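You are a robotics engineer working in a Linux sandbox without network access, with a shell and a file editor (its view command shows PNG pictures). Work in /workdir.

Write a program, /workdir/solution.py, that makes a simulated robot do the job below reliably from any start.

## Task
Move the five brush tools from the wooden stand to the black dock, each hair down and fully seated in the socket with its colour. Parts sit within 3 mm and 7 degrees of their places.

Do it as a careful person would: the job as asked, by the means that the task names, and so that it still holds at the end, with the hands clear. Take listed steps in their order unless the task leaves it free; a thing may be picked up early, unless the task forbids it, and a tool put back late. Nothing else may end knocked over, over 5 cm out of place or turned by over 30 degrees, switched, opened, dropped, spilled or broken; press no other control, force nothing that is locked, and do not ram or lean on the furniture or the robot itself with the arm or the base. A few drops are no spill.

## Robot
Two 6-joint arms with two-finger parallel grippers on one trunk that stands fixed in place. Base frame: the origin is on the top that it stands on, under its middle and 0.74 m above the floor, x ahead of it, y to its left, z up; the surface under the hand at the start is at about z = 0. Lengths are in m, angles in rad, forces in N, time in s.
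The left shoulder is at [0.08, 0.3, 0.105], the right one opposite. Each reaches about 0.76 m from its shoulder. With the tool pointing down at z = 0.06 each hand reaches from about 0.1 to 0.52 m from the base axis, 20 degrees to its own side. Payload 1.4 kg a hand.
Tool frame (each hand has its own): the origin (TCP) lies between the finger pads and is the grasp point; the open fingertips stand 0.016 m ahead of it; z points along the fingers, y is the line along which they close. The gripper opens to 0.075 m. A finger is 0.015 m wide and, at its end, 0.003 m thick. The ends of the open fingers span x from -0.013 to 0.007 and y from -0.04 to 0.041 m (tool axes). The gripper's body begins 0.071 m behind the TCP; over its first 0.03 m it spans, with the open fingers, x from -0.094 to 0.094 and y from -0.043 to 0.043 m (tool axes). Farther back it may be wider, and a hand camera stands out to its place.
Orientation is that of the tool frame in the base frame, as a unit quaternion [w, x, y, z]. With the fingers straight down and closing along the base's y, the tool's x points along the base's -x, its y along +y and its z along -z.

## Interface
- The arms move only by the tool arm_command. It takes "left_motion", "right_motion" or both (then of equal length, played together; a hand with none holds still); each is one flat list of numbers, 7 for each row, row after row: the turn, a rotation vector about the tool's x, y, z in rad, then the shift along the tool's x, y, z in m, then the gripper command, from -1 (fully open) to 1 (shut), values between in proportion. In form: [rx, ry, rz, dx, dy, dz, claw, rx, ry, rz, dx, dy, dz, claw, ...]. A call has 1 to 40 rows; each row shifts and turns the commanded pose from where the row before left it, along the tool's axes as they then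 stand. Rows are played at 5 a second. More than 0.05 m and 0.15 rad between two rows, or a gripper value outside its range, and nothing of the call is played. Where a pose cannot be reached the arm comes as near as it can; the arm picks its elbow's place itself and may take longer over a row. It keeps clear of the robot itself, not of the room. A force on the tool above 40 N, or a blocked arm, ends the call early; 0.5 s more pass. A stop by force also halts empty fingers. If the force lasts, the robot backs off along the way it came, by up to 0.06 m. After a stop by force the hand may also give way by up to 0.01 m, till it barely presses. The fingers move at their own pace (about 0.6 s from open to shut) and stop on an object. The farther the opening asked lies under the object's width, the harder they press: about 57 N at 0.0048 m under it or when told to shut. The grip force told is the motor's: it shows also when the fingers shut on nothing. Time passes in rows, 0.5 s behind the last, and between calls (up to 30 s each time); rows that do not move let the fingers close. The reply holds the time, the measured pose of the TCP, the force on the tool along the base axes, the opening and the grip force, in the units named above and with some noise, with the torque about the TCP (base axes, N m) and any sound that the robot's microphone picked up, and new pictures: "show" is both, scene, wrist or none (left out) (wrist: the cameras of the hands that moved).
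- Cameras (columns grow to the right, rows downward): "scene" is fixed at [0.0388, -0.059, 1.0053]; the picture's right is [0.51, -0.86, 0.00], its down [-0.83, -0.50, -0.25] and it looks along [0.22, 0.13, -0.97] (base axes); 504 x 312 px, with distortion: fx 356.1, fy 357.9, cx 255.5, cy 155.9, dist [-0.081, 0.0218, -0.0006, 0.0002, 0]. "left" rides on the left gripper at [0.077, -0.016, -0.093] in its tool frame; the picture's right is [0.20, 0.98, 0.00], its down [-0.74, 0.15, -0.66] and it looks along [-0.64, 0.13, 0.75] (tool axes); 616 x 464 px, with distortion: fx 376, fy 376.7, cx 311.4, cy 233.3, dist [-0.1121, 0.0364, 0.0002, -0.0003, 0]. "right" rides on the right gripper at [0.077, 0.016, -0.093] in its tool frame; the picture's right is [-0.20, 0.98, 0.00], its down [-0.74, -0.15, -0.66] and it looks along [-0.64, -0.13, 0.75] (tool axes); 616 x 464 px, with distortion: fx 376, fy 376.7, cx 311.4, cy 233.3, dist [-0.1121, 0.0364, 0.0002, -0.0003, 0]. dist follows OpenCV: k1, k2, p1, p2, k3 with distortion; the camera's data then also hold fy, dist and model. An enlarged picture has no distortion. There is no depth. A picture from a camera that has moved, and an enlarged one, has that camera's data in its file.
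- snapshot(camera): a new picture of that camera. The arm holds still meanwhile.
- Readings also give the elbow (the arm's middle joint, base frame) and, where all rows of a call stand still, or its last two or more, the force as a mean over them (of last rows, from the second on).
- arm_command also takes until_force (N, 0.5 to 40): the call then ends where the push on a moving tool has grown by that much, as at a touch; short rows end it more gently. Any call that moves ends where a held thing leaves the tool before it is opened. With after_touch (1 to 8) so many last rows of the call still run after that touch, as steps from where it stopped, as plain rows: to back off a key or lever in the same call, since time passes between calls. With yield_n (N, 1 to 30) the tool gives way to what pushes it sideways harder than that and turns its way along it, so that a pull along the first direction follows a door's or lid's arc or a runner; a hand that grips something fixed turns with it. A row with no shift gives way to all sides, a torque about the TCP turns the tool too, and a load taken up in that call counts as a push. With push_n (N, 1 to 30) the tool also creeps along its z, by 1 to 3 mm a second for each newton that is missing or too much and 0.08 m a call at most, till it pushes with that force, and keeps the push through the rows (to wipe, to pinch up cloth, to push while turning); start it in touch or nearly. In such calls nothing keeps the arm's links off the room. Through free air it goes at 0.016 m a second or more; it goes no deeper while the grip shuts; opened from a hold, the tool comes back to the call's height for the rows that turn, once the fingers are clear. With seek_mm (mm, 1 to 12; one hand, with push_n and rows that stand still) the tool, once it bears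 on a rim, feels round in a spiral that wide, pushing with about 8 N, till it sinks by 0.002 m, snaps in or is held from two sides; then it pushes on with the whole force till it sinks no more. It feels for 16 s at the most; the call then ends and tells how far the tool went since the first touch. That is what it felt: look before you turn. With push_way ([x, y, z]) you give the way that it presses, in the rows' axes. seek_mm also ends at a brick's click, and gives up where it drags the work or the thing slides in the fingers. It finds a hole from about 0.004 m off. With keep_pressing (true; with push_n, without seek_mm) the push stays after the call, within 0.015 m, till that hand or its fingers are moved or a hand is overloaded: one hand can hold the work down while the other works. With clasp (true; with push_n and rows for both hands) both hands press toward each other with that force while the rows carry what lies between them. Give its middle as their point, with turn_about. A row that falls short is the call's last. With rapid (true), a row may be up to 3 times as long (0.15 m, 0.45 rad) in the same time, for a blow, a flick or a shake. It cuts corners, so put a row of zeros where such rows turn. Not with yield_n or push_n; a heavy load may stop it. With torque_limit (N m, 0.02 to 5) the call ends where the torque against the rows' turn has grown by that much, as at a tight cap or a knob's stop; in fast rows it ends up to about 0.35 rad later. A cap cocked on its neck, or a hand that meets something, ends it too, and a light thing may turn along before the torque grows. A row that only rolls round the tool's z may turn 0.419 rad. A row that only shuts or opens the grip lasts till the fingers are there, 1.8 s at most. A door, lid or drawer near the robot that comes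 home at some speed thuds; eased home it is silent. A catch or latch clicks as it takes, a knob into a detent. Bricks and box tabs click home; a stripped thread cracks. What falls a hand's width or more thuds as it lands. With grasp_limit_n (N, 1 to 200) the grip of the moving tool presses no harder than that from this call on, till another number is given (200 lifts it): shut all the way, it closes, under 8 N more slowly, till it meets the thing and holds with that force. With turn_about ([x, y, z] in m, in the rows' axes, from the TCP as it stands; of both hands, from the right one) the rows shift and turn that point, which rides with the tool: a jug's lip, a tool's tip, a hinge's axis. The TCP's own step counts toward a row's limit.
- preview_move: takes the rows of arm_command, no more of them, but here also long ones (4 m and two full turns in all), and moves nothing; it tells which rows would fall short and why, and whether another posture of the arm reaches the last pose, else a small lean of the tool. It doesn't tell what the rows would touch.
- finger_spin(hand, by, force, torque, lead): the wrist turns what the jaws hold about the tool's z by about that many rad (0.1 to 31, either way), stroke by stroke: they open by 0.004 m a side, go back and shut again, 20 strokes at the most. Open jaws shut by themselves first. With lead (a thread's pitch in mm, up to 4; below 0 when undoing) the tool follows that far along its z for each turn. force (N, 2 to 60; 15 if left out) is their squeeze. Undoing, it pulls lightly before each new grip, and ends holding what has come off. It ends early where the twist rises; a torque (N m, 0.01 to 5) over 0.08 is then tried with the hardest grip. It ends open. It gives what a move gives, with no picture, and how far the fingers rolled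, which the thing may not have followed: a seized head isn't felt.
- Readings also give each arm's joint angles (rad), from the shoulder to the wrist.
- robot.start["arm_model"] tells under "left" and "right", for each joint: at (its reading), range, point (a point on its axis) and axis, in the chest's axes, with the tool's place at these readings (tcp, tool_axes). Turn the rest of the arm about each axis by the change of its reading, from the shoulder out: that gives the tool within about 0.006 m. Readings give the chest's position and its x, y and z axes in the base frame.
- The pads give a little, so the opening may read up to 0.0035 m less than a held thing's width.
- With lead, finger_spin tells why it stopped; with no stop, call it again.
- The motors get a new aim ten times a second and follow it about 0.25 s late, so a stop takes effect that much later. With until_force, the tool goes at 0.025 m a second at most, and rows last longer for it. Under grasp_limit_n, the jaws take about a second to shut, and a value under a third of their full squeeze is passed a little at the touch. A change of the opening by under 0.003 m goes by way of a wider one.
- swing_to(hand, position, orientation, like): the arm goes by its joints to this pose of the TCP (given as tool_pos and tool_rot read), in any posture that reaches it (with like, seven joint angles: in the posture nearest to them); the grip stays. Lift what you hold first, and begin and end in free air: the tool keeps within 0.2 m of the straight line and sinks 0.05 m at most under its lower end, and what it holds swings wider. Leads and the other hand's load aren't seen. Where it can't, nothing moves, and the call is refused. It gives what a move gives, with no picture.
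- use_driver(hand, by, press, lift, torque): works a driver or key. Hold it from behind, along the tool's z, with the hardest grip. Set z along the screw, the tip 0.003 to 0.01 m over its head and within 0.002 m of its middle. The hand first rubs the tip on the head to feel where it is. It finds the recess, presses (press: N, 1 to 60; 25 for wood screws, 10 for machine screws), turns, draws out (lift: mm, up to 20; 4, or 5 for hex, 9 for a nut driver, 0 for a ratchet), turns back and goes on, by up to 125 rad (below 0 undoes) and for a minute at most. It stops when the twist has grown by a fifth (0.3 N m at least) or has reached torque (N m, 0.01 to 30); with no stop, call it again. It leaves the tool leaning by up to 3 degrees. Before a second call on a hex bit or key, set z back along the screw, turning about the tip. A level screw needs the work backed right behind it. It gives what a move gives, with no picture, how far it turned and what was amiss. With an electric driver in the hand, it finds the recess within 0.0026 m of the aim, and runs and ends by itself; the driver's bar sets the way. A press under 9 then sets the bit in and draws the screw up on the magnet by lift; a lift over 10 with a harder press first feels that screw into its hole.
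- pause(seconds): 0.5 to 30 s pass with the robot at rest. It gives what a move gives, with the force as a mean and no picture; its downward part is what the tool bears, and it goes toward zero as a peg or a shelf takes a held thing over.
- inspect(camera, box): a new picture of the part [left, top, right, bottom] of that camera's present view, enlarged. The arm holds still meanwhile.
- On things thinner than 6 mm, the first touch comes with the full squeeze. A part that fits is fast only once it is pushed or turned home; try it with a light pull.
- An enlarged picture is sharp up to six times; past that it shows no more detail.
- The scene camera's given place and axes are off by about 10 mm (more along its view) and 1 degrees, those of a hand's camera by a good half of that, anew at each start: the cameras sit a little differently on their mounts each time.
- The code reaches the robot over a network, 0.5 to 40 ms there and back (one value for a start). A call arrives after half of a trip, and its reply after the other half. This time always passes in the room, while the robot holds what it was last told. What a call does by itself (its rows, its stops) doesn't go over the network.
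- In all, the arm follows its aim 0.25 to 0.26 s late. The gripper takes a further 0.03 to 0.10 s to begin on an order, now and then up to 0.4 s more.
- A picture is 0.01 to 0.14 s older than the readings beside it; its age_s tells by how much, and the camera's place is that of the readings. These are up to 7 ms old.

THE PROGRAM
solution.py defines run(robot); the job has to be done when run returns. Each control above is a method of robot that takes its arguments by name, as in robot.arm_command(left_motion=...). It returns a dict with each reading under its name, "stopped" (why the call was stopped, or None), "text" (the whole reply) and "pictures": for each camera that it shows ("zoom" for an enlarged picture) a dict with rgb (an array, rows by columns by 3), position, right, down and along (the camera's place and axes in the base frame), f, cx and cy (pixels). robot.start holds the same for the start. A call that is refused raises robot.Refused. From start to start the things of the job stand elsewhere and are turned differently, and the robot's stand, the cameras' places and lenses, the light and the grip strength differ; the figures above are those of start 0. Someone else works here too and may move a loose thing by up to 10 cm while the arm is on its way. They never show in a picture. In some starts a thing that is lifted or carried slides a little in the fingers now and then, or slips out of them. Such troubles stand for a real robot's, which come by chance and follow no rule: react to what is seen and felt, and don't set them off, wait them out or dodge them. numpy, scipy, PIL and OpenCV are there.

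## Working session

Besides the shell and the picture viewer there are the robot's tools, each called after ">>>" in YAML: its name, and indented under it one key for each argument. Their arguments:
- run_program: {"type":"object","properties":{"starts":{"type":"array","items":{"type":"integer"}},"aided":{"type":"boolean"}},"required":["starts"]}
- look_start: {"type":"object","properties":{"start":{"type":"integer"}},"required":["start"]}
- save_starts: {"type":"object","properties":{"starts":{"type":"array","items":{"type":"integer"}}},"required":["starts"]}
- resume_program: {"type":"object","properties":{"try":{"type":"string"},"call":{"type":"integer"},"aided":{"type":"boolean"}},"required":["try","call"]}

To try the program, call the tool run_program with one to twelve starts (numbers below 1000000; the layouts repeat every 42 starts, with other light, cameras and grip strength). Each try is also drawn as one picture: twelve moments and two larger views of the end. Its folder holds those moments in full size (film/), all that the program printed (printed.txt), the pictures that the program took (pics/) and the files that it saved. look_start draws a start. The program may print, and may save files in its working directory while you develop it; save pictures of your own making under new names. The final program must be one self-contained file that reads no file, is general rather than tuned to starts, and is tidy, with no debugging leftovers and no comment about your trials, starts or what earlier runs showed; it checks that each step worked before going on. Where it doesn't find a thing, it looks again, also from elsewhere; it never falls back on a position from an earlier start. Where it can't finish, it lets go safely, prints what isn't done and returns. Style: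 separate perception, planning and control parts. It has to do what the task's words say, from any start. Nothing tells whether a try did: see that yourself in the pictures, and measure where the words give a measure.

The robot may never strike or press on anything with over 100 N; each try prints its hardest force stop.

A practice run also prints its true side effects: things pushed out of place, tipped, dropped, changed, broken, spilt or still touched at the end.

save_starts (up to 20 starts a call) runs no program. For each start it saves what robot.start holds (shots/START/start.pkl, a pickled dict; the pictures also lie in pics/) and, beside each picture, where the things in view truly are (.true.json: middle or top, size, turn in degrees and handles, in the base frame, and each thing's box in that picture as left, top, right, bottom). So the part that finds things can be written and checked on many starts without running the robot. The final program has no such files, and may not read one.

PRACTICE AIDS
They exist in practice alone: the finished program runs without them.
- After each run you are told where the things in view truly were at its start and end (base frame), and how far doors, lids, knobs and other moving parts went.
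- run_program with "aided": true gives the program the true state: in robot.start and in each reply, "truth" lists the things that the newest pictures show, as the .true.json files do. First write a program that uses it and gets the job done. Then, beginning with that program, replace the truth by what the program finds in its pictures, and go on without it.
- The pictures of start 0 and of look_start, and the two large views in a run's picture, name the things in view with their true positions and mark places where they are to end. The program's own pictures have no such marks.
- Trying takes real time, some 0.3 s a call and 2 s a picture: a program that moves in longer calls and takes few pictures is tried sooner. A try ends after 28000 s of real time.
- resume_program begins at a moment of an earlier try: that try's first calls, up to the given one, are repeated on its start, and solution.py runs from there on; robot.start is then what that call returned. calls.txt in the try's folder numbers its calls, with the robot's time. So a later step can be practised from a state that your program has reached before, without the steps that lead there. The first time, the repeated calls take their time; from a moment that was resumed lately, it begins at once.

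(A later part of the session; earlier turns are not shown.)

```bash
cd /workdir; cat src/b_shapes.py src/c_vision.py
```

```text
# ---------------------------------------------------------------- shapes of the things

COLOURS = ("red", "yellow", "green", "blue", "white")
SURFACES = COLOURS + ("paint", "wood", "not wood", "dark", "any")

# A brush's frame lies under the middle of its block, x along the long side. The frames of the
# stand and the dock lie in the middle of their top faces, x along the long side.
BLOCK = (0.036, 0.028, 0.034)
TENON = (0.024, 0.016, 0.012)
KNOB = 0.0036
KNOB_TOP = 0.0414
FERRULE_DROP = 0.0254
BRUSH_DROP = 0.0635
SHAFT = 0.007

TOP = 0.082
STAND = (0.23, 0.12)
STAND_BOARD = 0.012
DOCK = (0.308, 0.056)
DOCK_PLATE = 0.012
DOCK_LEG = 0.008
DOCK_FOOT = (0.348, 0.069, 0.003)
SOCKET_PITCH = 0.058
LABEL = (0.040, 0.0128)
OPENINGS = {
    "stand": np.array([(-0.075, 0.032, 0), (0, 0.032, 0), (0.075, 0.032, 0), (-0.0375, -0.032, 0), (0.0375, -0.032, 0)]),
    "dock": np.array([(index * SOCKET_PITCH, 0, 0) for index in range(-2, 3)]),
}

FULL_OPENING = 0.075
# Outline of the finger on the +y side in tool axes, y counted from its inner face: up the inner
# edge, over the tip and down the outer edge.
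FINGER_OUTLINE = np.array([
    (-0.0441, 0.0003, -0.0346), (-0.0075, -0.0003, 0.0134), (0.0030, 0.0, 0.0159),
    (0.0065, 0.0019, 0.0160), (0.0072, 0.0066, -0.0134), (0.0081, 0.0169, -0.0405)])
FINGER_ROOT = np.array([(0.009, 0.027, -0.058), (0.009, 0.0, -0.058), (-0.065, 0.0, -0.062), (-0.065, 0.027, -0.062)])
# Where the left hand's camera is meant to sit on its gripper; the right one is its mirror image.
LEFT_MOUNT = frame(Rotation.from_matrix(np.array([[0.202, 0.979, 0.0], [-0.739, 0.152, -0.657],
                                                  [-0.643, 0.133, 0.754]]).T).as_matrix(), (0.0775, -0.0161, -0.0932))
MOUNTS = {"left": LEFT_MOUNT, "right": np.diag([1.0, -1, 1, 1]) @ LEFT_MOUNT @ np.diag([-1.0, 1, 1, 1])}


class Box:
    """A box of one surface, with edges rounded by some radius. Without a surface it only hides things."""

    def __init__(self, surface, size, middle, rounding=0.0, pose=None, outlined=True):
        self.surface, self.half, self.rounding, self.outlined = surface, np.array(size) / 2, rounding, outlined
        self.pose = frame(place=middle) if pose is None else pose @ frame(place=middle)
        self.into = inverse(self.pose)

    def placed(self, pose):
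        return Box(self.surface, 2 * self.half, (0, 0, 0), self.rounding, pose @ self.pose, self.outlined)

    def corners(self):
        return moved(self.pose, np.array(list(itertools.product((-1, 1), repeat=3))) * self.half)

    def entry(self, eye, points):
        """Where the rays from eye to points enter the box, as a share of their length; else inf."""
        start = moved(self.into, eye)
        rays = moved(self.into, points) - start
        rays[np.abs(rays) < 1e-9] = 1e-9
        half = self.half - 0.4 * self.rounding
        one, other = (-half - start) / rays, (half - start) / rays
        near, far = np.minimum(one, other).max(axis=-1), np.maximum(one, other).min(axis=-1)
        return np.where((near < far) & (far > 0), near, np.inf)

    def distance(self, points):
        return np.linalg.norm(np.maximum(np.abs(moved(self.into, points)) - self.half, 0), axis=-1)

    def outline(self, eye):
        """Its silhouette from eye, as (start, end, outward, surface) lines."""
        start = moved(self.into, eye)
        core = self.half - self.rounding
        for axis, one, other in itertools.product(range(3), (-1, 1), (-1, 1)):
            first, second = (axis + 1) % 3, (axis + 2) % 3
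            if (one * start[first] > self.half[first]) == (other * start[second] > self.half[second]):
                continue
            corner, along = np.zeros(3), np.eye(3)[axis]
            corner[[first, second]] = one * core[first], other * core[second]
            outward = np.cross(along, corner - start)
            outward *= np.sign(outward @ corner) / np.linalg.norm(outward)
            corner += self.rounding * outward
            yield (moved(self.pose, corner - core[axis] * along), moved(self.pose, corner + core[axis] * along),
                   self.pose[:3, :3] @ outward, self.surface)


class Shape:
    """What a camera sees of a thing: boxes, lines drawn on their faces, and spots of known surface."""

    def __init__(self, boxes=(), lines=(), spots=()):
        self.boxes, self.lines, self.spots = list(boxes), list(lines), list(spots)

    def placed(self, pose):
        rot = pose[:3, :3]
        return Shape([box.placed(pose) for box in self.boxes],
                     [(moved(pose, start), moved(pose, end), rot @ outward, surface, rot @ normal)
                      for start, end, outward, surface, normal in self.lines],
                     [(moved(pose, point), surface) for point, surface in self.spots])

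    def __add__(self, other):
        return Shape(self.boxes + other.boxes, self.lines + other.lines, self.spots + other.spots)

    def edges(self, eye):
        """Lines to be expected from eye, as (start, end, outward, surface)."""
        for box in self.boxes:
            if box.surface and box.outlined:
                yield from box.outline(eye)
        for start, end, outward, surface, normal in self.lines:
            sight = eye - start
            if sight @ normal > 0.15 * np.linalg.norm(sight):
                yield start, end, outward, surface


def block_shape(colour):
    """A brush as far as it shows when it sits in a hole or socket."""
    spots = [(np.array([x, y, z]), colour) for x in (-0.012, 0.012) for y in (-0.009, 0.009) for z in (0.012, 0.028)]
    return Shape([Box(colour, BLOCK, (0, 0, BLOCK[2] / 2), 0.002)], spots=spots)


def head_shape(colour):
    """A brush's block with the tenon under it."""
    return block_shape(colour) + Shape([Box(colour, np.add(TENON, (0, 0, 0.006)), (0, 0, 0.003 - TENON[2] / 2), 0.0025)])


def brush_shape(colour):
    shaft = Box(None, (SHAFT, SHAFT, BRUSH_DROP - TENON[2]), (0, 0, -(BRUSH_DROP + TENON[2]) / 2))
    return head_shape(colour) + Shape([shaft])


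def held_shape(colour, eye):
    """A brush with the lines across it, from knob to hair, that tell how it leans toward or away from the eye."""
    axis = int(abs(eye[1]) > abs(eye[0]))
    front, across, up = np.sign(eye[axis]) * np.eye(3)[axis], np.eye(3)[1 - axis], np.eye(3)[2]
    half, lines = BLOCK[axis] / 2, []
    for forward, height, width in (
            (0, KNOB_TOP, 0.002), (KNOB / 2, BLOCK[2], 0.002), (0.0004 - half, BLOCK[2], 0.02),
            (half - 0.0005, BLOCK[2] + 0.0003, 0.02), (half, 0.0008, 0.02),
            (TENON[axis] / 2 - 0.0007, 0.0003 - TENON[2], 0.01), (SHAFT / 2, -FERRULE_DROP, 0.003), (0, -BRUSH_DROP, 0.002)):
        middle = forward * front + height * up
        lines.append((middle - across * width / 2, middle + across * width / 2, up, "any", front))
    return head_shape(colour) + Shape(lines=lines)


def unknown_block_shape():
    """A block of any colour that may be turned any way."""
    spots = [(np.array([x, y, z]), "paint") for x in (-0.008, 0.008) for y in (-0.008, 0.008) for z in (0.012, 0.03)]
    return Shape([Box(None, (0.04, 0.04, BLOCK[2]), (0, 0, BLOCK[2] / 2))], spots=spots)


def stand_shape():
    length, width = STAND
    boxes = [Box("wood", (length, width, STAND_BOARD), (0, 0, z)) for z in (-STAND_BOARD / 2, STAND_BOARD / 2 - TOP)]
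    boxes += [Box("wood", (STAND_BOARD, width, TOP), (side * (length - STAND_BOARD) / 2, 0, -TOP / 2))
              for side in (-1, 1)]
    spots = [(np.array([x, y, 0]), "wood") for x in np.linspace(-0.108, 0.108, 7) for y in (-0.054, 0, 0.054)]
    around = [(x, y) for x in np.linspace(-0.1, 0.1, 5) for y in (-0.073, 0.073)]
    around += [(x, y) for x in (-0.128, 0.128) for y in (-0.045, 0, 0.045)]
    return Shape(boxes, spots=spots + [(np.array([x, y, 0]), "not wood") for x, y in around])


def dock_shape(colours):
    """The dock, with a label wrapped over the plate's rim on both sides of each socket."""
    length, width = DOCK
    boxes = [Box("dark", (length, width, DOCK_PLATE), (0, 0, -DOCK_PLATE / 2), outlined=False),
             Box("dark", DOCK_FOOT, (0, 0, DOCK_FOOT[2] / 2 - TOP))]
    boxes += [Box("dark", (DOCK_LEG, width, TOP), (side * (length - DOCK_LEG) / 2, 0, -TOP / 2)) for side in (-1, 1)]
    along, across, up = np.eye(3)
    cuts = [-length / 2, *(x + end * LABEL[0] / 2 for x in OPENINGS["dock"][:, 0] for end in (-1, 1)), length / 2]
    surfaces = ["dark", *(surface for colour in colours for surface in (colour, "dark"))]
    lines, spots = [], []
    for (start, end, surface), out in itertools.product(zip(cuts, cuts[1:], surfaces), (-across, across)):
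        rim = np.outer((start, end), along) + out * width / 2
        inner, lower = rim - out * LABEL[1], rim - up * DOCK_PLATE
        lines += [(*lower, -up, surface, out), (*rim, out, surface, -out)]
        spots += [(point, surface) for point in np.linspace(*(rim + inner) / 2, 5)[1::2]]
        if surface != "dark":
            lines.append((*inner, -out, surface, up))
            for corner, outward in enumerate((-along, along)):
                lines += [(inner[corner], rim[corner], outward, surface, up), (lower[corner], rim[corner], outward, surface, out)]
    spots += [(socket + side * along * SOCKET_PITCH / 3, "dark") for socket in OPENINGS["dock"] for side in (-1, 1)]
    return Shape(boxes, lines, spots)


def fingers_shape(opening, eye):
    """The outlines of both fingers, in tool axes, as the hand's camera at eye sees them."""
    lines = []
    for side in (-1, 1):
        outline = finger_corners(side, opening)[:len(FINGER_OUTLINE)]
        for start, end in zip(outline, outline[1:]):
            outward = np.cross(end - start, start - eye)
            outward *= np.sign(outward @ (start - outline.mean(axis=0))) / np.linalg.norm(outward)
            lines.append((start, end, outward, "dark", (eye - start) / np.linalg.norm(eye - start)))
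    return Shape(lines=lines)


def finger_corners(side, opening):
    return (np.vstack([FINGER_OUTLINE, FINGER_ROOT]) + (0, opening / 2, 0)) * (1, side, 1)


def hand_spheres(mount, opening):
    """Middles (tool axes) and radii of spheres that cover the hand and some room around it."""
    spheres = [(*mount[:3, 3], 0.024)]
    spheres += [(*point, 0.016) for point in np.linspace(mount[:3, 3], (0, 0, -0.1), 5)]
    spheres += [(x, y, -0.086, 0.024) for x in (-0.08, -0.04, 0) for y in (-0.03, 0, 0.03)]
    spheres += [(-0.044, 0, z, 0.05) for z in (-0.13, -0.17)]
    for side in (-1, 1):
        corners = finger_corners(side, opening)
        spheres += [(*point, 0.0025) for pair in zip(corners, corners[1:]) for point in np.linspace(*pair, 3, False)]
    spheres = np.array(spheres)
    return spheres[:, :3], spheres[:, 3]
# ---------------------------------------------------------------- perception: pictures and fitting

PRIOR=0.1
def ramp(value, zero, one):
    return np.clip((value - zero) / (one - zero), 0, 1)


def surface_maps(rgb):
    """For each kind of surface, how much each pixel looks like it, from 0 to 1."""
    hue, sat, val = cv2.split(cv2.cvtColor(rgb, cv2.COLOR_RGB2HSV))

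    def within(middle, width, fade):
        return ramp(np.abs((hue - middle + 180) % 360 - 180), width + fade, width)

    level = np.clip(np.percentile(val, 80) / 0.7, 0.7, 1.25)
    lit, bluish = ramp(val, 0.09, 0.15), within(210, 30, 20)
    white = ramp(sat + 0.2 * bluish, 0.38, 0.28) * ramp(val / level, 0.38, 0.5)
    dark = ramp(val / level, 0.45, 0.33) * ramp(sat * val, 0.12, 0.07)
    wood = within(30, 9, 5) * ramp(sat, 0.26, 0.36) * ramp(sat, 0.85, 0.72) * ramp(val, 0.12, 0.2)
    vivid = [within(0, 11, 6) * ramp(sat, 0.42, 0.55) * lit,
             within(51, 11, 4) * ramp(sat + ramp(hue, 42, 50) * 0.2, 0.55, 0.68) * lit,
             within(120, 35, 20) * ramp(sat, 0.22, 0.34) * lit,
             within(228, 12, 6) * ramp(sat + ramp(hue, 215, 224) * 0.1, 0.42, 0.54) * lit]
    paint = np.max([*vivid, 0.5 * white], axis=0)
    return dict(zip(SURFACES, np.float32([*vivid, white, paint, wood, 1 - wood, dark, np.full_like(val, 0.5)])))


def sampled(image, pixels):
    """Values of the image at a two-dimensional array of pixels; zero outside it."""
    return cv2.remap(image, pixels.astype(np.float32), None, cv2.INTER_LINEAR)


class Picture:
    """A picture with its lens, the pose of its camera and what its pixels look like."""

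    def __init__(self, data, pose=None):
        self.rgb = cv2.GaussianBlur(np.float32(data["rgb"]) / 255, (0, 0), 0.8)
        self.size = np.array(self.rgb.shape[1::-1])
        self.focal = np.array([data["f"], data.get("fy", data["f"])])
        self.centre = np.array([data["cx"], data["cy"]])
        self.dist = data.get("dist", np.zeros(5))
        if pose is None:
            axes = np.array([data["right"], data["down"], data["along"]]).T
            pose = frame(Rotation.from_matrix(axes).as_matrix(), data["position"])
        self.pose = pose
        self.maps = surface_maps(self.rgb)
        self.hidden = np.zeros(self.rgb.shape[:2], np.uint8)

    @property
    def eye(self):
        return self.pose[:3, 3]

    def bending(self, flat):
        square = (flat ** 2).sum(axis=-1, keepdims=True)
        return 1 + self.dist[0] * square + self.dist[1] * square ** 2

    def project(self, points):
        seen = moved(inverse(self.pose), points)
        flat = np.clip(seen[..., :2] / np.maximum(seen[..., 2:], 1e-3), -3, 3)
        return np.where(seen[..., 2:] > 0.01, self.centre + self.focal * flat * self.bending(flat), -1e4)

    def rays(self, pixels):
        """Unit vectors from the eye through the pixels."""
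        flat = bent = (pixels - self.centre) / self.focal
        for _ in range(5):
            flat = bent / self.bending(flat)
        rays = np.c_[flat, np.ones(len(flat))] @ self.pose[:3, :3].T
        return rays / np.linalg.norm(rays, axis=1, keepdims=True)

    def frames(self, pixels, border):
        return ((pixels > border) & (pixels < self.size - 1 - border)).all(axis=-1)

    def shows(self, pixels):
        """Which pixels lie in the picture and are not behind the hand's own fingers."""
        column, row = np.moveaxis(np.clip(pixels, 0, self.size - 1).astype(int), -1, 0)
        return self.frames(pixels, 4) & (self.hidden[row, column] == 0)

    def hide(self, points):
        hull = cv2.convexHull(np.int32(self.project(points)))
        cv2.fillConvexPoly(self.hidden, hull, 1)
        cv2.polylines(self.hidden, [hull], True, 1, 7)

    def unhidden(self):
        """The picture for looking at what lies between the fingers."""
        picture = copy.copy(self)
        picture.hidden = np.zeros_like(self.hidden)
        return picture

    def endings(self, surface, blur):
        """For each pixel, a vector of about unit length at most along which the surface ends there.

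        Any surface ends wherever the colour changes from one row to the next.
        """
        if surface == "any":
            change = np.linalg.norm(np.gradient(cv2.blur(self.rgb, (3, 1)), axis=0), axis=2)
            slopes = np.dstack([0 * change, change / (cv2.dilate(change, np.ones((11, 1))) + 0.025) / 2])
        else:
            slopes = -np.dstack(np.gradient(self.maps[surface])[::-1])
        slopes[self.hidden > 0] = 0
        return cv2.GaussianBlur(slopes, (0, 0), blur) * math.sqrt(2 * math.pi * (1 + blur ** 2))

    def likeness_at(self, surface, points, others=()):
        """How much those of the points that are in view look like the surface."""
        pixels = self.project(points)
        clear = self.shows(pixels)
        for box in others:
            clear &= box.entry(self.eye, points) > 0.975
        return sampled(self.maps[surface], pixels[None, clear]).mean() if clear.any() else 0.0


# A thing's pose as a picture shows it, with the share and the number of its edge points that agree.
Fit = namedtuple("Fit", "pose share count")
# Points along edges: in space, in the picture, the way out of the surface there, and what each counts.
Edges = namedtuple("Edges", "points pixels normals surfaces weights")


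def even_steps(picture, start, end):
    """Shares of a line's length that lie a few pixels apart in the picture, and that length in pixels."""
    near, far = np.linalg.norm([start - picture.eye, end - picture.eye], axis=1)
    angle = math.acos(np.clip((start - picture.eye) @ (end - picture.eye) / (near * far), -1, 1 - 1e-12))
    count = max(2, int(angle * picture.focal[0] / 5))
    sines = np.sin(angle * np.arange(1, count + 1) / (count + 1))
    return near * sines / (near * sines + far * sines[::-1]), angle * picture.focal[0]


def expected_edges(picture, shape, others, border=None):
    """Those edges of a placed shape that the picture should show, or with border, nearly show."""
    rows = []
    for start, end, outward, surface in shape.edges(picture.eye):
        shares, length = even_steps(picture, start, end)
        weight = 1.0 if surface == "any" else min(1.0, length / 30) * max(1.0, length / 100)
        rows += [(*(start + share * (end - start)), *(end - start), *outward, SURFACES.index(surface), weight / len(shares))
                 for share in shares]
    rows = np.array(rows).reshape(-1, 11)
    pixels = picture.project(rows[:, :3])
    rows = rows[picture.shows(pixels) if border is None else picture.frames(pixels, -border)]
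    for box in shape.boxes + list(others):
        entry = box.entry(picture.eye, rows[:, :3] + 0.001 * rows[:, 6:9])
        alike = rows[:, 9] == SURFACES.index(box.surface) if box.surface else False
        rows = rows[(entry > 0.975) & ~(alike & np.isfinite(entry))]
    points, along, outward = rows[:, :3], rows[:, 3:6], rows[:, 6:9]
    pixels = picture.project(points)
    tangents = picture.project(points + 0.01 * along) - pixels
    normals = tangents[:, ::-1] * (1, -1) / (np.linalg.norm(tangents, axis=1, keepdims=True) + 1e-12)
    normals *= np.sign(((picture.project(points + 0.001 * outward) - pixels) * normals).sum(axis=1))[:, None]
    return Edges(points, pixels, normals, rows[:, 9].astype(int), rows[:, 10])


def find_edges(picture, edges, reach):
    """How far along each normal the surface really ends, and whether an end was found at all."""
    _, pixels, normals, surfaces, _ = edges
    steps = np.arange(-reach - 4, reach + 4.01, 0.5)
    track = pixels[:, None] + steps[:, None] * normals[:, None]
    colour, like = sampled(picture.rgb, track), np.zeros(track.shape[:2], np.float32)
    for surface in set(surfaces):
        like[surfaces == surface] = sampled(picture.maps[SURFACES[surface]], track[surfaces == surface])
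    like = cv2.blur(like, (4, 1))
    change = np.zeros_like(like)
    change[:, 1:-1] = np.linalg.norm(colour[:, 2:] - colour[:, :-2], axis=2)
    peak = (change[:, 8:-8] >= change[:, 7:-9]) & (change[:, 8:-8] >= change[:, 9:-7])
    inside, outside = like[:, 3:-13], like[:, 14:-2]
    score = peak * inside * (1 - 0.85 * outside) * ramp(change[:, 8:-8], 0.008, 0.06)
    score *= picture.shows(track[:, 8:-8]) * np.exp(-0.7 * (steps[8:-8] / reach) ** 2)
    best, index = score.argmax(axis=1) + 8, np.arange(len(score))[:, None]
    window = best[:, None] + np.arange(-3, 4)
    weights = change[index, window] ** 3 + 1e-12
    return (weights * steps[window]).sum(axis=1) / weights.sum(axis=1), score.max(axis=1) > 0.12


def covariance_of(*spreads):
    return np.diag(np.square(spreads))


def fit_pose(picture, shape, guess, doubt, reaches, pivot=None, others=(), start=None):
    """Moves a shape from the guess, or from start, until its edges lie on those of the picture.

    doubt is the covariance of the guess: turns about the pivot's axes, then shifts along them.
    """
    pivot = guess if pivot is None else pivot
    local, stiffness = inverse(pivot) @ guess, np.linalg.inv(doubt)
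    step = np.zeros(6) if start is None else offset(pivot, start @ inverse(local))
    for reach in reaches:
        now = nudged(pivot, step)
        edges = expected_edges(picture, shape.placed(now @ local), others)
        if len(edges.points) < 12:
            return Fit(guess, 0.0, 0)
        distances, found = find_edges(picture, edges, reach)
        trials = [moved(nudged(pivot, step + 1e-5 * unit) @ inverse(now), edges.points) for unit in np.eye(6)]
        slopes = ((picture.project(np.array(trials)) - edges.pixels) * edges.normals).sum(axis=2).T / 1e-5
        change = np.zeros(6)
        for width in np.geomspace(reach, max(0.7, reach / 5), 5):
            weights = found * edges.weights / (1 + ((distances - slopes @ change) / width) ** 2) ** 2 / (0.7 * width)
            change = np.linalg.solve(slopes.T @ (weights[:, None] * slopes) + stiffness,
                                     slopes.T @ (weights * distances) - stiffness @ step)
        step += change
    agree = found & (np.abs(distances - slopes @ change) < 1.5)
    return Fit(nudged(pivot, step) @ local, np.average(agree, weights=edges.weights), int(agree.sum()))


def search_pose(picture, shape, guess, doubt, blur, pivot, others=()):
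    """Narrows a swarm of poses around the guess down to that at which the shape's edges show best."""
    edges = expected_edges(picture, shape.placed(guess), others, border=10 * blur)
    thinning = 1 + len(edges.points) // 250
    points, _, normals, surfaces, weights = (column[::thinning] for column in edges)
    points, pulls = moved(inverse(pivot), points), normals * weights[:, None] * thinning
    random, spread = np.random.default_rng(0), np.linalg.cholesky(doubt)
    swarm = random.normal(size=(6000, 6))
    for share, survivors in ((1.0, 200), (0.6, 60), (0.35, 20), (0.25, 10), (0.2, 5)):
        steps = swarm @ spread.T
        places = points @ Rotation.from_rotvec(steps[:, :3]).as_matrix().transpose(0, 2, 1) + steps[:, None, 3:]
        pixels = picture.project(moved(pivot, places))
        scores = -PRIOR * (swarm ** 2).sum(axis=1)
        for surface in set(surfaces):
            own = surfaces == surface
            scores += np.einsum("nmi,mi->n", sampled(picture.endings(SURFACES[surface], blur * share), pixels[:, own]),
                                pulls[own])
        best = swarm[np.argsort(-scores)[:survivors]]
        swarm = np.vstack([best, np.repeat(best, 1800 // survivors, axis=0) + random.normal(size=(1800, 6)) * 0.2 * share])
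    return nudged(pivot, spread @ best[0]) @ inverse(pivot) @ guess


def search_table(picture, shape, yaws, step=0.003):
    """The upright pose at the fixtures' height, anywhere before the robot, that the picture shows best."""
    border = round(0.17 / step)
    xs, ys = np.arange(-0.05, 0.67, step), np.arange(-0.62, 0.62, step)
    planes = {}
    for point, surface in shape.spots:
        if (surface, point[2]) not in planes:
            places = np.stack(np.meshgrid(xs, ys, TOP + point[2], indexing="ij"), axis=-1)[:, :, 0]
            planes[surface, point[2]] = sampled(picture.maps[surface], picture.project(places))
    best = (0.0, np.eye(4))
    for yaw in yaws:
        found, rot = {}, rotation([0, 0, yaw])
        for point, surface in shape.spots:
            row, column = border + np.rint(rot @ point / step)[:2].astype(int)
            found.setdefault(surface, []).append(
                planes[surface, point[2]][row:row + len(xs) - 2 * border, column:column + len(ys) - 2 * border])
        scores = np.prod([sum(values) / len(values) for values in found.values()], axis=0)
        row, column = np.unravel_index(scores.argmax(), scores.shape)
        if scores.max() > best[0]:
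            best = scores.max(), upright((xs[border + row], ys[border + column], TOP), yaw)
    return best
```

```bash
cd /workdir; cat src/d_finding.py src/d_lost.py src/e_world.py src/f_planning.py
```

```text
# ---------------------------------------------------------------- perception: finding things

# How far things may be off from where they are expected: turns, then shifts.
MOUNTED = covariance_of(0.015, 0.015, 0.015, 0.005, 0.005, 0.009)
SEATED = covariance_of(0.005, 0.005, 0.15, 0.001, 0.001, 0.0005)
ABOUT_SEATED = covariance_of(0.03, 0.03, 0.15, 0.004, 0.004, 0.003)
ASKEW = covariance_of(0.05, 0.05, 0.05, 0.001, 0.001, 0.006)
HELD = covariance_of(0.008, 0.09, 0.008, 0.004, 0.0006, 0.004)
SPOTTED = covariance_of(0.06, 0.06, 0.06, 0.008, 0.008, 0.025)


def locate_mount(data, mount, opening):
    """Where a hand's camera really sits on its gripper, told by the fingers in its picture."""
    picture = Picture(data, mount)
    fingers = fingers_shape(opening, picture.eye)
    start = search_pose(picture, fingers, np.eye(4), MOUNTED, 10, mount)
    fit = fit_pose(picture, fingers, np.eye(4), MOUNTED, (6, 4, 3, 3), mount, start=start)
    return fit._replace(pose=inverse(fit.pose) @ mount)


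def hand_picture(data, tool, mount, opening):
    picture = Picture(data, tool @ mount)
    for side in (-1, 1):
        picture.hide(moved(tool, finger_corners(side, opening)))
    return picture


def is_sure(fit, share):
    return fit.share >= share and fit.count >= 15


def locate_fixture(picture, shape, guess, others, doubt=None, pivot=None):
    """A fixture near the guess. Where its edges do not simply fall into place, they are searched for.

    Without a doubt given, the guess is one from this picture, which tells least about the distance.
    """
    if doubt is None:
        doubt, pivot = SPOTTED, frame(Rotation.align_vectors([guess[:3, 3] - picture.eye], [(0, 0, 1)])[0].as_matrix(), guess[:3, 3])
    fit = fit_pose(picture, shape, guess, doubt, (14, 10, 7, 5, 3, 3), pivot, others)
    for widening, blur in ((1, 14), (0.3, 7), (3, 20), (0.3, 9)):
        if fit.share < 0.85:
            start = search_pose(picture, shape, guess if widening >= 1 else fit.pose, doubt * widening, blur, pivot, others)
            fit = max(fit, fit_pose(picture, shape, guess, doubt, (7, 5, 3, 3), pivot, others, start), key=lambda fit: fit.share)
    return fit


def locate_block(picture, colour, guess, others, doubt):
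    """A brush that sits in a hole or socket."""
    return fit_pose(picture, block_shape(colour), guess, doubt, (12, 8, 5, 3), others=others)


def locate_held(picture, colour, tool, guess, others):
    """The pose of a brush between the pads, which let it slide and turn only in their own plane."""
    shape = held_shape(colour, moved(inverse(guess), picture.eye))
    return search_pose(picture.unhidden(), shape, guess, HELD, 4, tool, others)


def read_labels(picture, dock, others):
    """The colours of the dock's sockets in their order, or None if they cannot be told."""
    spots = np.array([(x, y, 0) for x in (-0.012, 0, 0.012) for y in (-0.0215, 0.0215)])
    scores = np.array([[picture.likeness_at(colour, moved(dock, socket + spots), others) for colour in COLOURS]
                       for socket in OPENINGS["dock"]])
    rows, columns = linear_sum_assignment(-scores)
    return [COLOURS[column] for column in columns] if scores[rows, columns].min() > 0.3 else None


def read_blocks(picture, fixture, pose, colours, doubt, others):
    """Which of these brushes sit in the openings of a fixture: {colour: (index, yaw)}."""
    places = [pose @ frame(place=opening) for opening in OPENINGS[fixture]]
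    spots = np.array([point for point, _ in unknown_block_shape().spots])
    scores = np.array([[picture.likeness_at(colour, moved(place, spots), others) for colour in colours] for place in places])
    filled = [(index, colours[column]) for index, column in zip(*linear_sum_assignment(-scores))
              if scores[index, column] > 0.25]
    found = {}
    for index, colour in filled:
        around = [unknown_block_shape().boxes[0].placed(places[other]) for other, _ in filled if other != index]
        yaws = np.radians(np.arange(0, 180, 20)) if fixture == "stand" else [0.0]
        fits = [locate_block(picture, colour, places[index] @ upright((0, 0, 0), yaw), around + others, doubt) for yaw in yaws]
        fit = locate_block(picture, colour, max(fits, key=lambda fit: fit.share).pose, around + others, doubt)
        if fit.share > 0.5 and fit.count >= 8:
            found[colour] = int(index), yaw_of(inverse(pose) @ fit.pose) if fixture == "stand" else 0.0
    return found


def read_fixture(picture, fixture, bare, pose, colours, others):
    """The fixture of this bare shape near the pose, and the brushes in it: each helps to place the other."""
    for doubt in (ABOUT_SEATED, ABOUT_SEATED, SEATED):
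        blocks, shape = read_blocks(picture, fixture, pose, colours, doubt, others), bare
        for colour, (index, yaw) in blocks.items():
            shape += block_shape(colour).placed(upright(OPENINGS[fixture][index], yaw))
        fit = locate_fixture(picture, shape, pose, others)
        pose = fit.pose
    return fit, blocks
# ---------------------------------------------------------------- perception: finding a fallen brush

BLOCK_MIDDLE = np.array([0, 0, BLOCK[2] / 2])


class Patch:
    """A patch of one colour in a picture, and how well brushes at given poses would explain it."""

    def __init__(self, picture, colour, mask, others):
        self.picture, self.boxes = picture, head_shape(colour).boxes
        left, top, width, height = cv2.boundingRect(np.uint8(mask))
        middle, side = np.array([left + width / 2, top + height / 2]), 0.75 * max(width, height)
        pixels = middle + side * np.array(list(itertools.product(np.linspace(-1, 1, 22), repeat=2)))
        pixels = pixels[picture.shows(pixels)]
        self.ray = picture.rays(np.argwhere(mask).mean(axis=0)[None, ::-1])[0]
        self.points = picture.eye + picture.rays(pixels)
        self.filled = sampled(np.float32(mask), pixels[None])[0]
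        self.depths = np.min([box.entry(picture.eye, self.points) for box in others], axis=0)

    def scores(self, rots, middles):
        """The overlap of each brush's head with the patch, plus a little if a shaft shows where it should."""
        eye = self.picture.eye
        eyes, points = ((places - middles[:, None]) @ rots + BLOCK_MIDDLE for places in (eye, self.points))
        covered = np.minimum(*(box.entry(eyes, points) for box in self.boxes)) < self.depths
        overlap = covered @ self.filled / np.maximum(covered, self.filled).sum(axis=1)
        shaft = middles[:, None] - np.linspace(0.034, 0.066, 6)[:, None] * rots[:, None, :, 2]
        across = np.cross(rots[:, :, 2], middles - eye)[:, None]
        across *= SHAFT / np.linalg.norm(across, axis=2, keepdims=True)
        on, left, right = (sampled(self.picture.rgb, self.picture.project(shaft + side * across)) for side in (0, -1, 1))
        contrast = np.minimum(np.linalg.norm(on - left, axis=2), np.linalg.norm(on - right, axis=2))
        return overlap + 0.15 * ramp(contrast, 0.03, 0.15).mean(axis=1)

    def best_pose(self, rots, heights, spread):
        """Narrows down brushes that are turned so, with their blocks at these heights on the patch's ray."""
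        random = np.random.default_rng(0)
        middles = self.picture.eye + np.outer((heights - self.picture.eye[2]) / self.ray[2], self.ray)
        for share in (1.0, 0.7, 0.5, 0.3, 0.15):
            best = np.argsort(-self.scores(rots, middles))[:round(40 * share)].repeat(round(15 / share))
            steps = random.normal(size=(len(best), 6)) * spread * share
            rots, middles = Rotation.from_rotvec(steps[:, :3]).as_matrix() @ rots[best], middles[best] + steps[:, 3:]
        scores = self.scores(rots, middles)
        rot, middle = rots[scores.argmax()], middles[scores.argmax()]
        return scores.max(), frame(rot, middle - rot @ BLOCK_MIDDLE)

    def brush(self):
        """The score and pose of the best brush: flat on the table, flat on a fixture or, less likely, leaning."""
        turns = [(quarter, math.pi / 2, yaw) for quarter in (0, math.pi / 2) for yaw in np.radians(np.arange(0, 360, 4))]
        flat = Rotation.from_euler("zyz", turns).as_matrix()
        heights = np.abs(flat[:, 2, :2]) @ BLOCK[:2] / 2
        options = [self.best_pose(flat, level + heights, (0, 0, 0.1, 0.004, 0.004, 0.0005)) for level in (0, TOP)]
        score, pose = self.best_pose(Rotation.random(2000, 0).as_matrix(), np.linspace(0.02, 0.13, 2000),
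                                     (0.15, 0.15, 0.15, 0.004, 0.004, 0.008))
        return max(*options, (score - 0.08, pose), key=lambda option: option[0])


def locate_fallen(picture, colour, labels, others):
    """Scores and poses of what looks like a brush of this colour, best first. Labels are boxes to pass over."""
    passed = picture.unhidden()
    for box in labels:
        passed.hide(box.corners())
    mask = np.uint8((picture.maps[colour] > 0.5) & (picture.hidden == 0) & (passed.hidden == 0))
    count, patches, stats, middles = cv2.connectedComponentsWithStats(cv2.morphologyEx(mask, cv2.MORPH_OPEN, np.ones((3, 3))))
    found = []
    for index, ray in list(enumerate(picture.rays(middles)))[1:]:
        distance = (picture.eye[2] - BLOCK[1] / 2) / max(1e-3, -ray[2])
        size = math.sqrt(stats[index, cv2.CC_STAT_AREA]) * distance / picture.focal[0]
        if distance < 0.6 and 0.022 < size < 0.11:
            found.append(Patch(picture, colour, patches == index, others).brush())
    return sorted(found, key=lambda option: -option[0])
# ---------------------------------------------------------------- perception: what is known of the world

Seat = namedtuple("Seat", "fixture index yaw")


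class World:
    """Where the stand, the dock and the brushes are.

    A Kalman filter over all sightings estimates the two fixtures' places (x, y, yaw) together with
    the errors of the arms' readings.
    """

    PARTS = {"left": slice(0, 12), "right": slice(12, 24), "stand": slice(24, 27), "dock": slice(27, 30)}
    ARM_SPREAD = [0.012, 0.015, 0.015, 0.05, 0.03, 0.04, 0.006, 0.012, 0.002, 0.012, 0.003, 0.004]
    PLACE_SPREAD = [0.03, 0.03, 0.1]
    PLAY = covariance_of(0.007, 0.007, 0.007, 0.0016, 0.0016, 0.0016)  # what the arms' errors leave unexplained
    CREEP = covariance_of(0.0005, 0.0005, 0.003)  # how far the loose stand may shift between two sightings
    SURPRISE = 25

    def __init__(self, kinematics):
        self.kinematics = kinematics
        self.covariance = covariance_of(*self.ARM_SPREAD * 2, *self.PLACE_SPREAD * 2)
        self.state = np.zeros(len(self.covariance))
        self.labels = ["paint"] * len(COLOURS)
        self.seats = {}
        self.found = set()

    def pose(self, fixture, state=None):
        x, y, yaw = (self.state if state is None else state)[self.PARTS[fixture]]
        return upright((x, y, TOP), yaw)

    def seat_pose(self, seat):
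        return self.pose(seat.fixture) @ upright(OPENINGS[seat.fixture][seat.index], seat.yaw)

    def goal(self, colour):
        return Seat("dock", self.labels.index(colour), 0.0)

    def is_home(self, colour):
        return colour in self.seats and self.seats[colour][:2] == self.goal(colour)[:2]

    def colours_in(self, fixture):
        return [colour for colour, seat in self.seats.items() if seat.fixture == fixture]

    def shape(self, fixture, without=None):
        """The fixture with the brushes in it, in its own frame."""
        shape = stand_shape() if fixture == "stand" else dock_shape(self.labels)
        for colour, seat in self.seats.items():
            if seat.fixture == fixture and colour != without:
                shape += block_shape(colour).placed(upright(OPENINGS[fixture][seat.index], seat.yaw))
        for opening in OPENINGS[fixture] if fixture == "stand" and fixture not in self.found else ():
            shape += unknown_block_shape().placed(frame(place=opening))
        return shape

    def boxes(self, fixture, without=None):
        """What of a fixture and its brushes may hide other things."""
        boxes = self.shape(fixture, without).boxes if fixture in self.found else []
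        return [box.placed(self.pose(fixture)) for box in boxes]

    def label_boxes(self, colour):
        socket = self.seat_pose(self.goal(colour))
        return [Box(None, (*LABEL, DOCK_PLATE), (0, side * (DOCK[1] - LABEL[1]) / 2, -DOCK_PLATE / 2), pose=socket)
                for side in (-1, 1)]

    def put(self, fixture, pose):
        """Forgets where the fixture was and takes it to be near this pose."""
        part = self.PARTS[fixture]
        self.found.add(fixture)
        self.state[part] = pose[0, 3], pose[1, 3], yaw_of(pose)
        self.covariance[part, :] = self.covariance[:, part] = 0
        self.covariance[part, part] = covariance_of(*self.PLACE_SPREAD)

    def tool_from(self, side, joints, fixture, state):
        """The pose of a tool in a fixture's frame."""
        return inverse(self.pose(fixture, state)) @ self.kinematics[side].true_pose(joints, state[self.PARTS[side]])

    def slopes(self, *sighting):
        tool = self.tool_from(*sighting, self.state)
        trials = self.state + 1e-5 * np.eye(len(self.state))
        return np.array([offset(tool, self.tool_from(*sighting, trial)) for trial in trials]).T / 1e-5

    def doubt(self, *sighting):
        """The covariance, in tool axes, of where an arm at its joint readings should see a fixture."""
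        slopes = self.slopes(*sighting)
        return slopes @ self.covariance @ slopes.T + self.PLAY

    def take_in(self, side, joints, fixture, seen):
        """Learns from the fixture's pose as seen in tool axes. Returns the tool's pose that this tells."""
        sighting, loose = (side, joints, fixture), self.PARTS["stand"]
        error = offset(self.tool_from(*sighting, self.state), inverse(seen))
        if fixture == "stand" and error @ np.linalg.solve(self.doubt(*sighting), error) > self.SURPRISE:
            self.put("stand", self.kinematics[side].true_pose(joints) @ seen)
            error = offset(self.tool_from(*sighting, self.state), inverse(seen))
        slopes = self.slopes(*sighting)
        gain = self.covariance @ slopes.T @ np.linalg.inv(self.doubt(*sighting))
        self.state += gain @ error
        self.covariance -= gain @ slopes @ self.covariance
        self.covariance[loose, loose] += self.CREEP
        for arm, kinematics in self.kinematics.items():
            kinematics.calibrate(self.state[self.PARTS[arm]].copy())
        return self.pose(fixture) @ inverse(seen)
# ---------------------------------------------------------------- planning: which hand moves which brush

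GRIP_HEIGHT = 0.022
GRIP_ROOM = 0.006
TILTS = np.radians(np.arange(10, 61, 5))
HOVER = BRUSH_DROP + 0.012
ENTRY = TENON[2] + 0.005
HIDDEN_COST = 0.6

Move = namedtuple("Move", "colour side grip target")


def grip_pose(quarter, tilt):
    """The tool in a brush's frame. Even quarters close across the block's short side."""
    return hand_pose((0, 0, GRIP_HEIGHT), quarter * math.pi / 2, tilt)


def grip_across(grip):
    return int(abs(grip[0, 1]) > abs(grip[1, 1]))


def grip_width(across):
    return BLOCK[1 - across]


def centred(load):
    """A brush's pose in tool axes once the pads have squared it up between them."""
    normal = load[:3, np.abs(load[1, :2]).argmax()]
    load = turned(load, np.cross(normal * np.sign(normal[1]), (0, 1, 0)), np.zeros(3))
    return shifted(load, (0, -load[1, 3], 0))


def over_seat(kinematics, seat_pose, grip, height, margin=0.02, most_lean=0.2):
    """The tool's pose for a brush at some height over a seat, or None if that is out of reach.

    The brush may lean about the place where it passes the opening: a little, and more once its tenon is out.
    """
    pivot = seat_pose[:3, 3] + (0, 0, max(height - BRUSH_DROP, -0.004))
    most = np.interp(height, (ENTRY, ENTRY + 0.03), (0.05, most_lean))
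    return kinematics.within_reach(raised(seat_pose, height) @ grip, pivot, margin, most)


class Planner:
    """Finds the cheapest moves that bring all seated brushes home.

    A brush that no single grip can bring to its socket is set down on the way, in a free hole or
    socket, and gripped anew there by either hand.
    """

    def __init__(self, world, mounts, barred):
        self.world, self.barred = world, barred
        self.colours = list(world.seats)
        self.grips = list(itertools.product(mounts, range(4), TILTS))
        self.hands = {(side, across): hand_spheres(mounts[side], grip_width(across) + 2 * GRIP_ROOM)
                      for side in mounts for across in (0, 1)}
        self.goals = [world.goal(colour) for colour in self.colours]
        self.seats = list(world.seats.values()) + [Seat("dock", index, 0.0) for index in range(5)]
        self.seats += [Seat("stand", index, yaw) for index in range(5) for yaw in np.radians(np.arange(0, 180, 15))]
        self.taken = list(world.seats.values()) + self.goals
        self.blocks = [Box(None, (*BLOCK[:2], KNOB_TOP), (0, 0, KNOB_TOP / 2), pose=world.seat_pose(seat))
                       for seat in self.taken]
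        self.fixed = [box.placed(world.pose(name))
                      for name, shape in (("stand", stand_shape()), ("dock", dock_shape(COLOURS))) for box in shape.boxes]
        table = np.array([[self.stance(seat, side, grip_pose(quarter, tilt)) for side, quarter, tilt in self.grips]
                          for seat in self.seats])
        self.costs, self.hindered, self.hidden = table[..., 0], table[..., 1].astype(int), table[..., 2].astype(int)
        self.known = {}

    def stance(self, seat, side, grip, least_margin=0.05):
        """What a grip at a seat costs, and as bits which taken seats would be in the hand's way and in its view."""
        kinematics, pose, across = self.world.kinematics[side], self.world.seat_pose(seat), grip_across(grip)
        margin = min(kinematics.margin(raised(pose, height) @ grip) for height in (ENTRY, 0))
        if margin < least_margin or over_seat(kinematics, pose, grip, HOVER, least_margin, 0.1) is None:
            return np.inf, 0, 0
        middles, radii = self.hands[side, across]
        middles = moved(pose @ grip, middles)
        if any((box.distance(middles) < radii).any() for box in self.fixed):
            return np.inf, 0, 0
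        hindered = sum(1 << bit for bit, (other, box) in enumerate(zip(self.taken, self.blocks))
                       if other[:2] == seat[:2] or (box.distance(middles) < radii).any())
        sight = np.linspace(middles[0], moved(pose, grip[:3, 3]), 8)
        hidden = sum(1 << bit for bit, box in enumerate(self.blocks) if box.distance(sight).min() == 0)
        tilt = math.acos(-grip[2, 2])
        cost = 0.7 * max(0.0, tilt - 0.4) ** 2 + 0.1 * abs(tilt - 0.35) + 2.0 * max(0.0, 0.16 - margin)
        return cost + 0.5 * self.barred.count((seat[:2], side, across)), hindered, hidden

    def refuge(self, colour, side, grip):
        """The best free seat for a brush that is held with this grip, or None."""
        options, present = [(np.inf, None)], (1 << len(self.colours)) - 1
        for seat, turn in itertools.product(self.seats[len(self.colours):], (0, math.pi)):
            seat = seat._replace(yaw=seat.yaw + turn)
            cost, hindered, hidden = self.stance(seat, side, grip, -0.01)
            if not hindered & present:
                detour = (seat[:2] != self.world.goal(colour)[:2]) + 0.3 * (seat.fixture == "dock")
                options.append((cost + detour + HIDDEN_COST * bool(hidden & present), seat))
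        return min(options, key=lambda option: option[0])[1]

    def route(self, brush, done):
        """Cost and first move of one brush's way home, when the brushes in done are home already."""
        count = len(self.colours)
        present = sum(1 << (other + count * (other in done)) for other in range(count) if other != brush)
        costs = np.where(self.hindered & present, np.inf, self.costs + HIDDEN_COST * (self.hidden & present > 0))
        costs = costs.reshape(len(self.seats), -1, 2, 2, len(TILTS))
        halves, costs = costs.argmin(axis=2), costs.min(axis=2)
        both = (costs[:, None] + costs[None]).reshape(len(self.seats), len(self.seats), -1)
        steps = 1 + both.min(axis=2)
        goal = count + self.goals[brush].index
        rest = np.where(np.arange(len(self.seats)) == goal, 0.0, np.inf)
        for _ in range(2):
            rest[count:] = np.minimum(rest, (steps + rest).min(axis=1))[count:]
        target = (steps[brush] + rest).argmin()
        arm, across, tilt = np.unravel_index(both[brush, target].argmin(), costs.shape[1:])
        quarter, last = (2 * halves[seat, arm, across, tilt] + across for seat in (brush, target))
        seat = self.seats[target]
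        move = Move(self.colours[brush], self.grips[arm * 4 * len(TILTS)][0], grip_pose(quarter, TILTS[tilt]),
                    seat._replace(yaw=wrapped(seat.yaw + (last - quarter) * math.pi / 2)))
        return steps[brush, target] + rest[target], move

    def best(self, done):
        """Cost and first move of the best order for the rest. Leaving a brush out costs much."""
        if done not in self.known:
            options = [(20.0 * (len(self.colours) - len(done)), None)]
            for brush in set(range(len(self.colours))) - done:
                cost, move = self.route(brush, done)
                if cost < np.inf:
                    options.append((cost + self.best(done | {brush})[0], move))
            self.known[done] = min(options, key=lambda option: option[0])
        return self.known[done]

    def next_move(self):
        return self.best(frozenset(index for index, colour in enumerate(self.colours) if self.world.is_home(colour)))[1]
```

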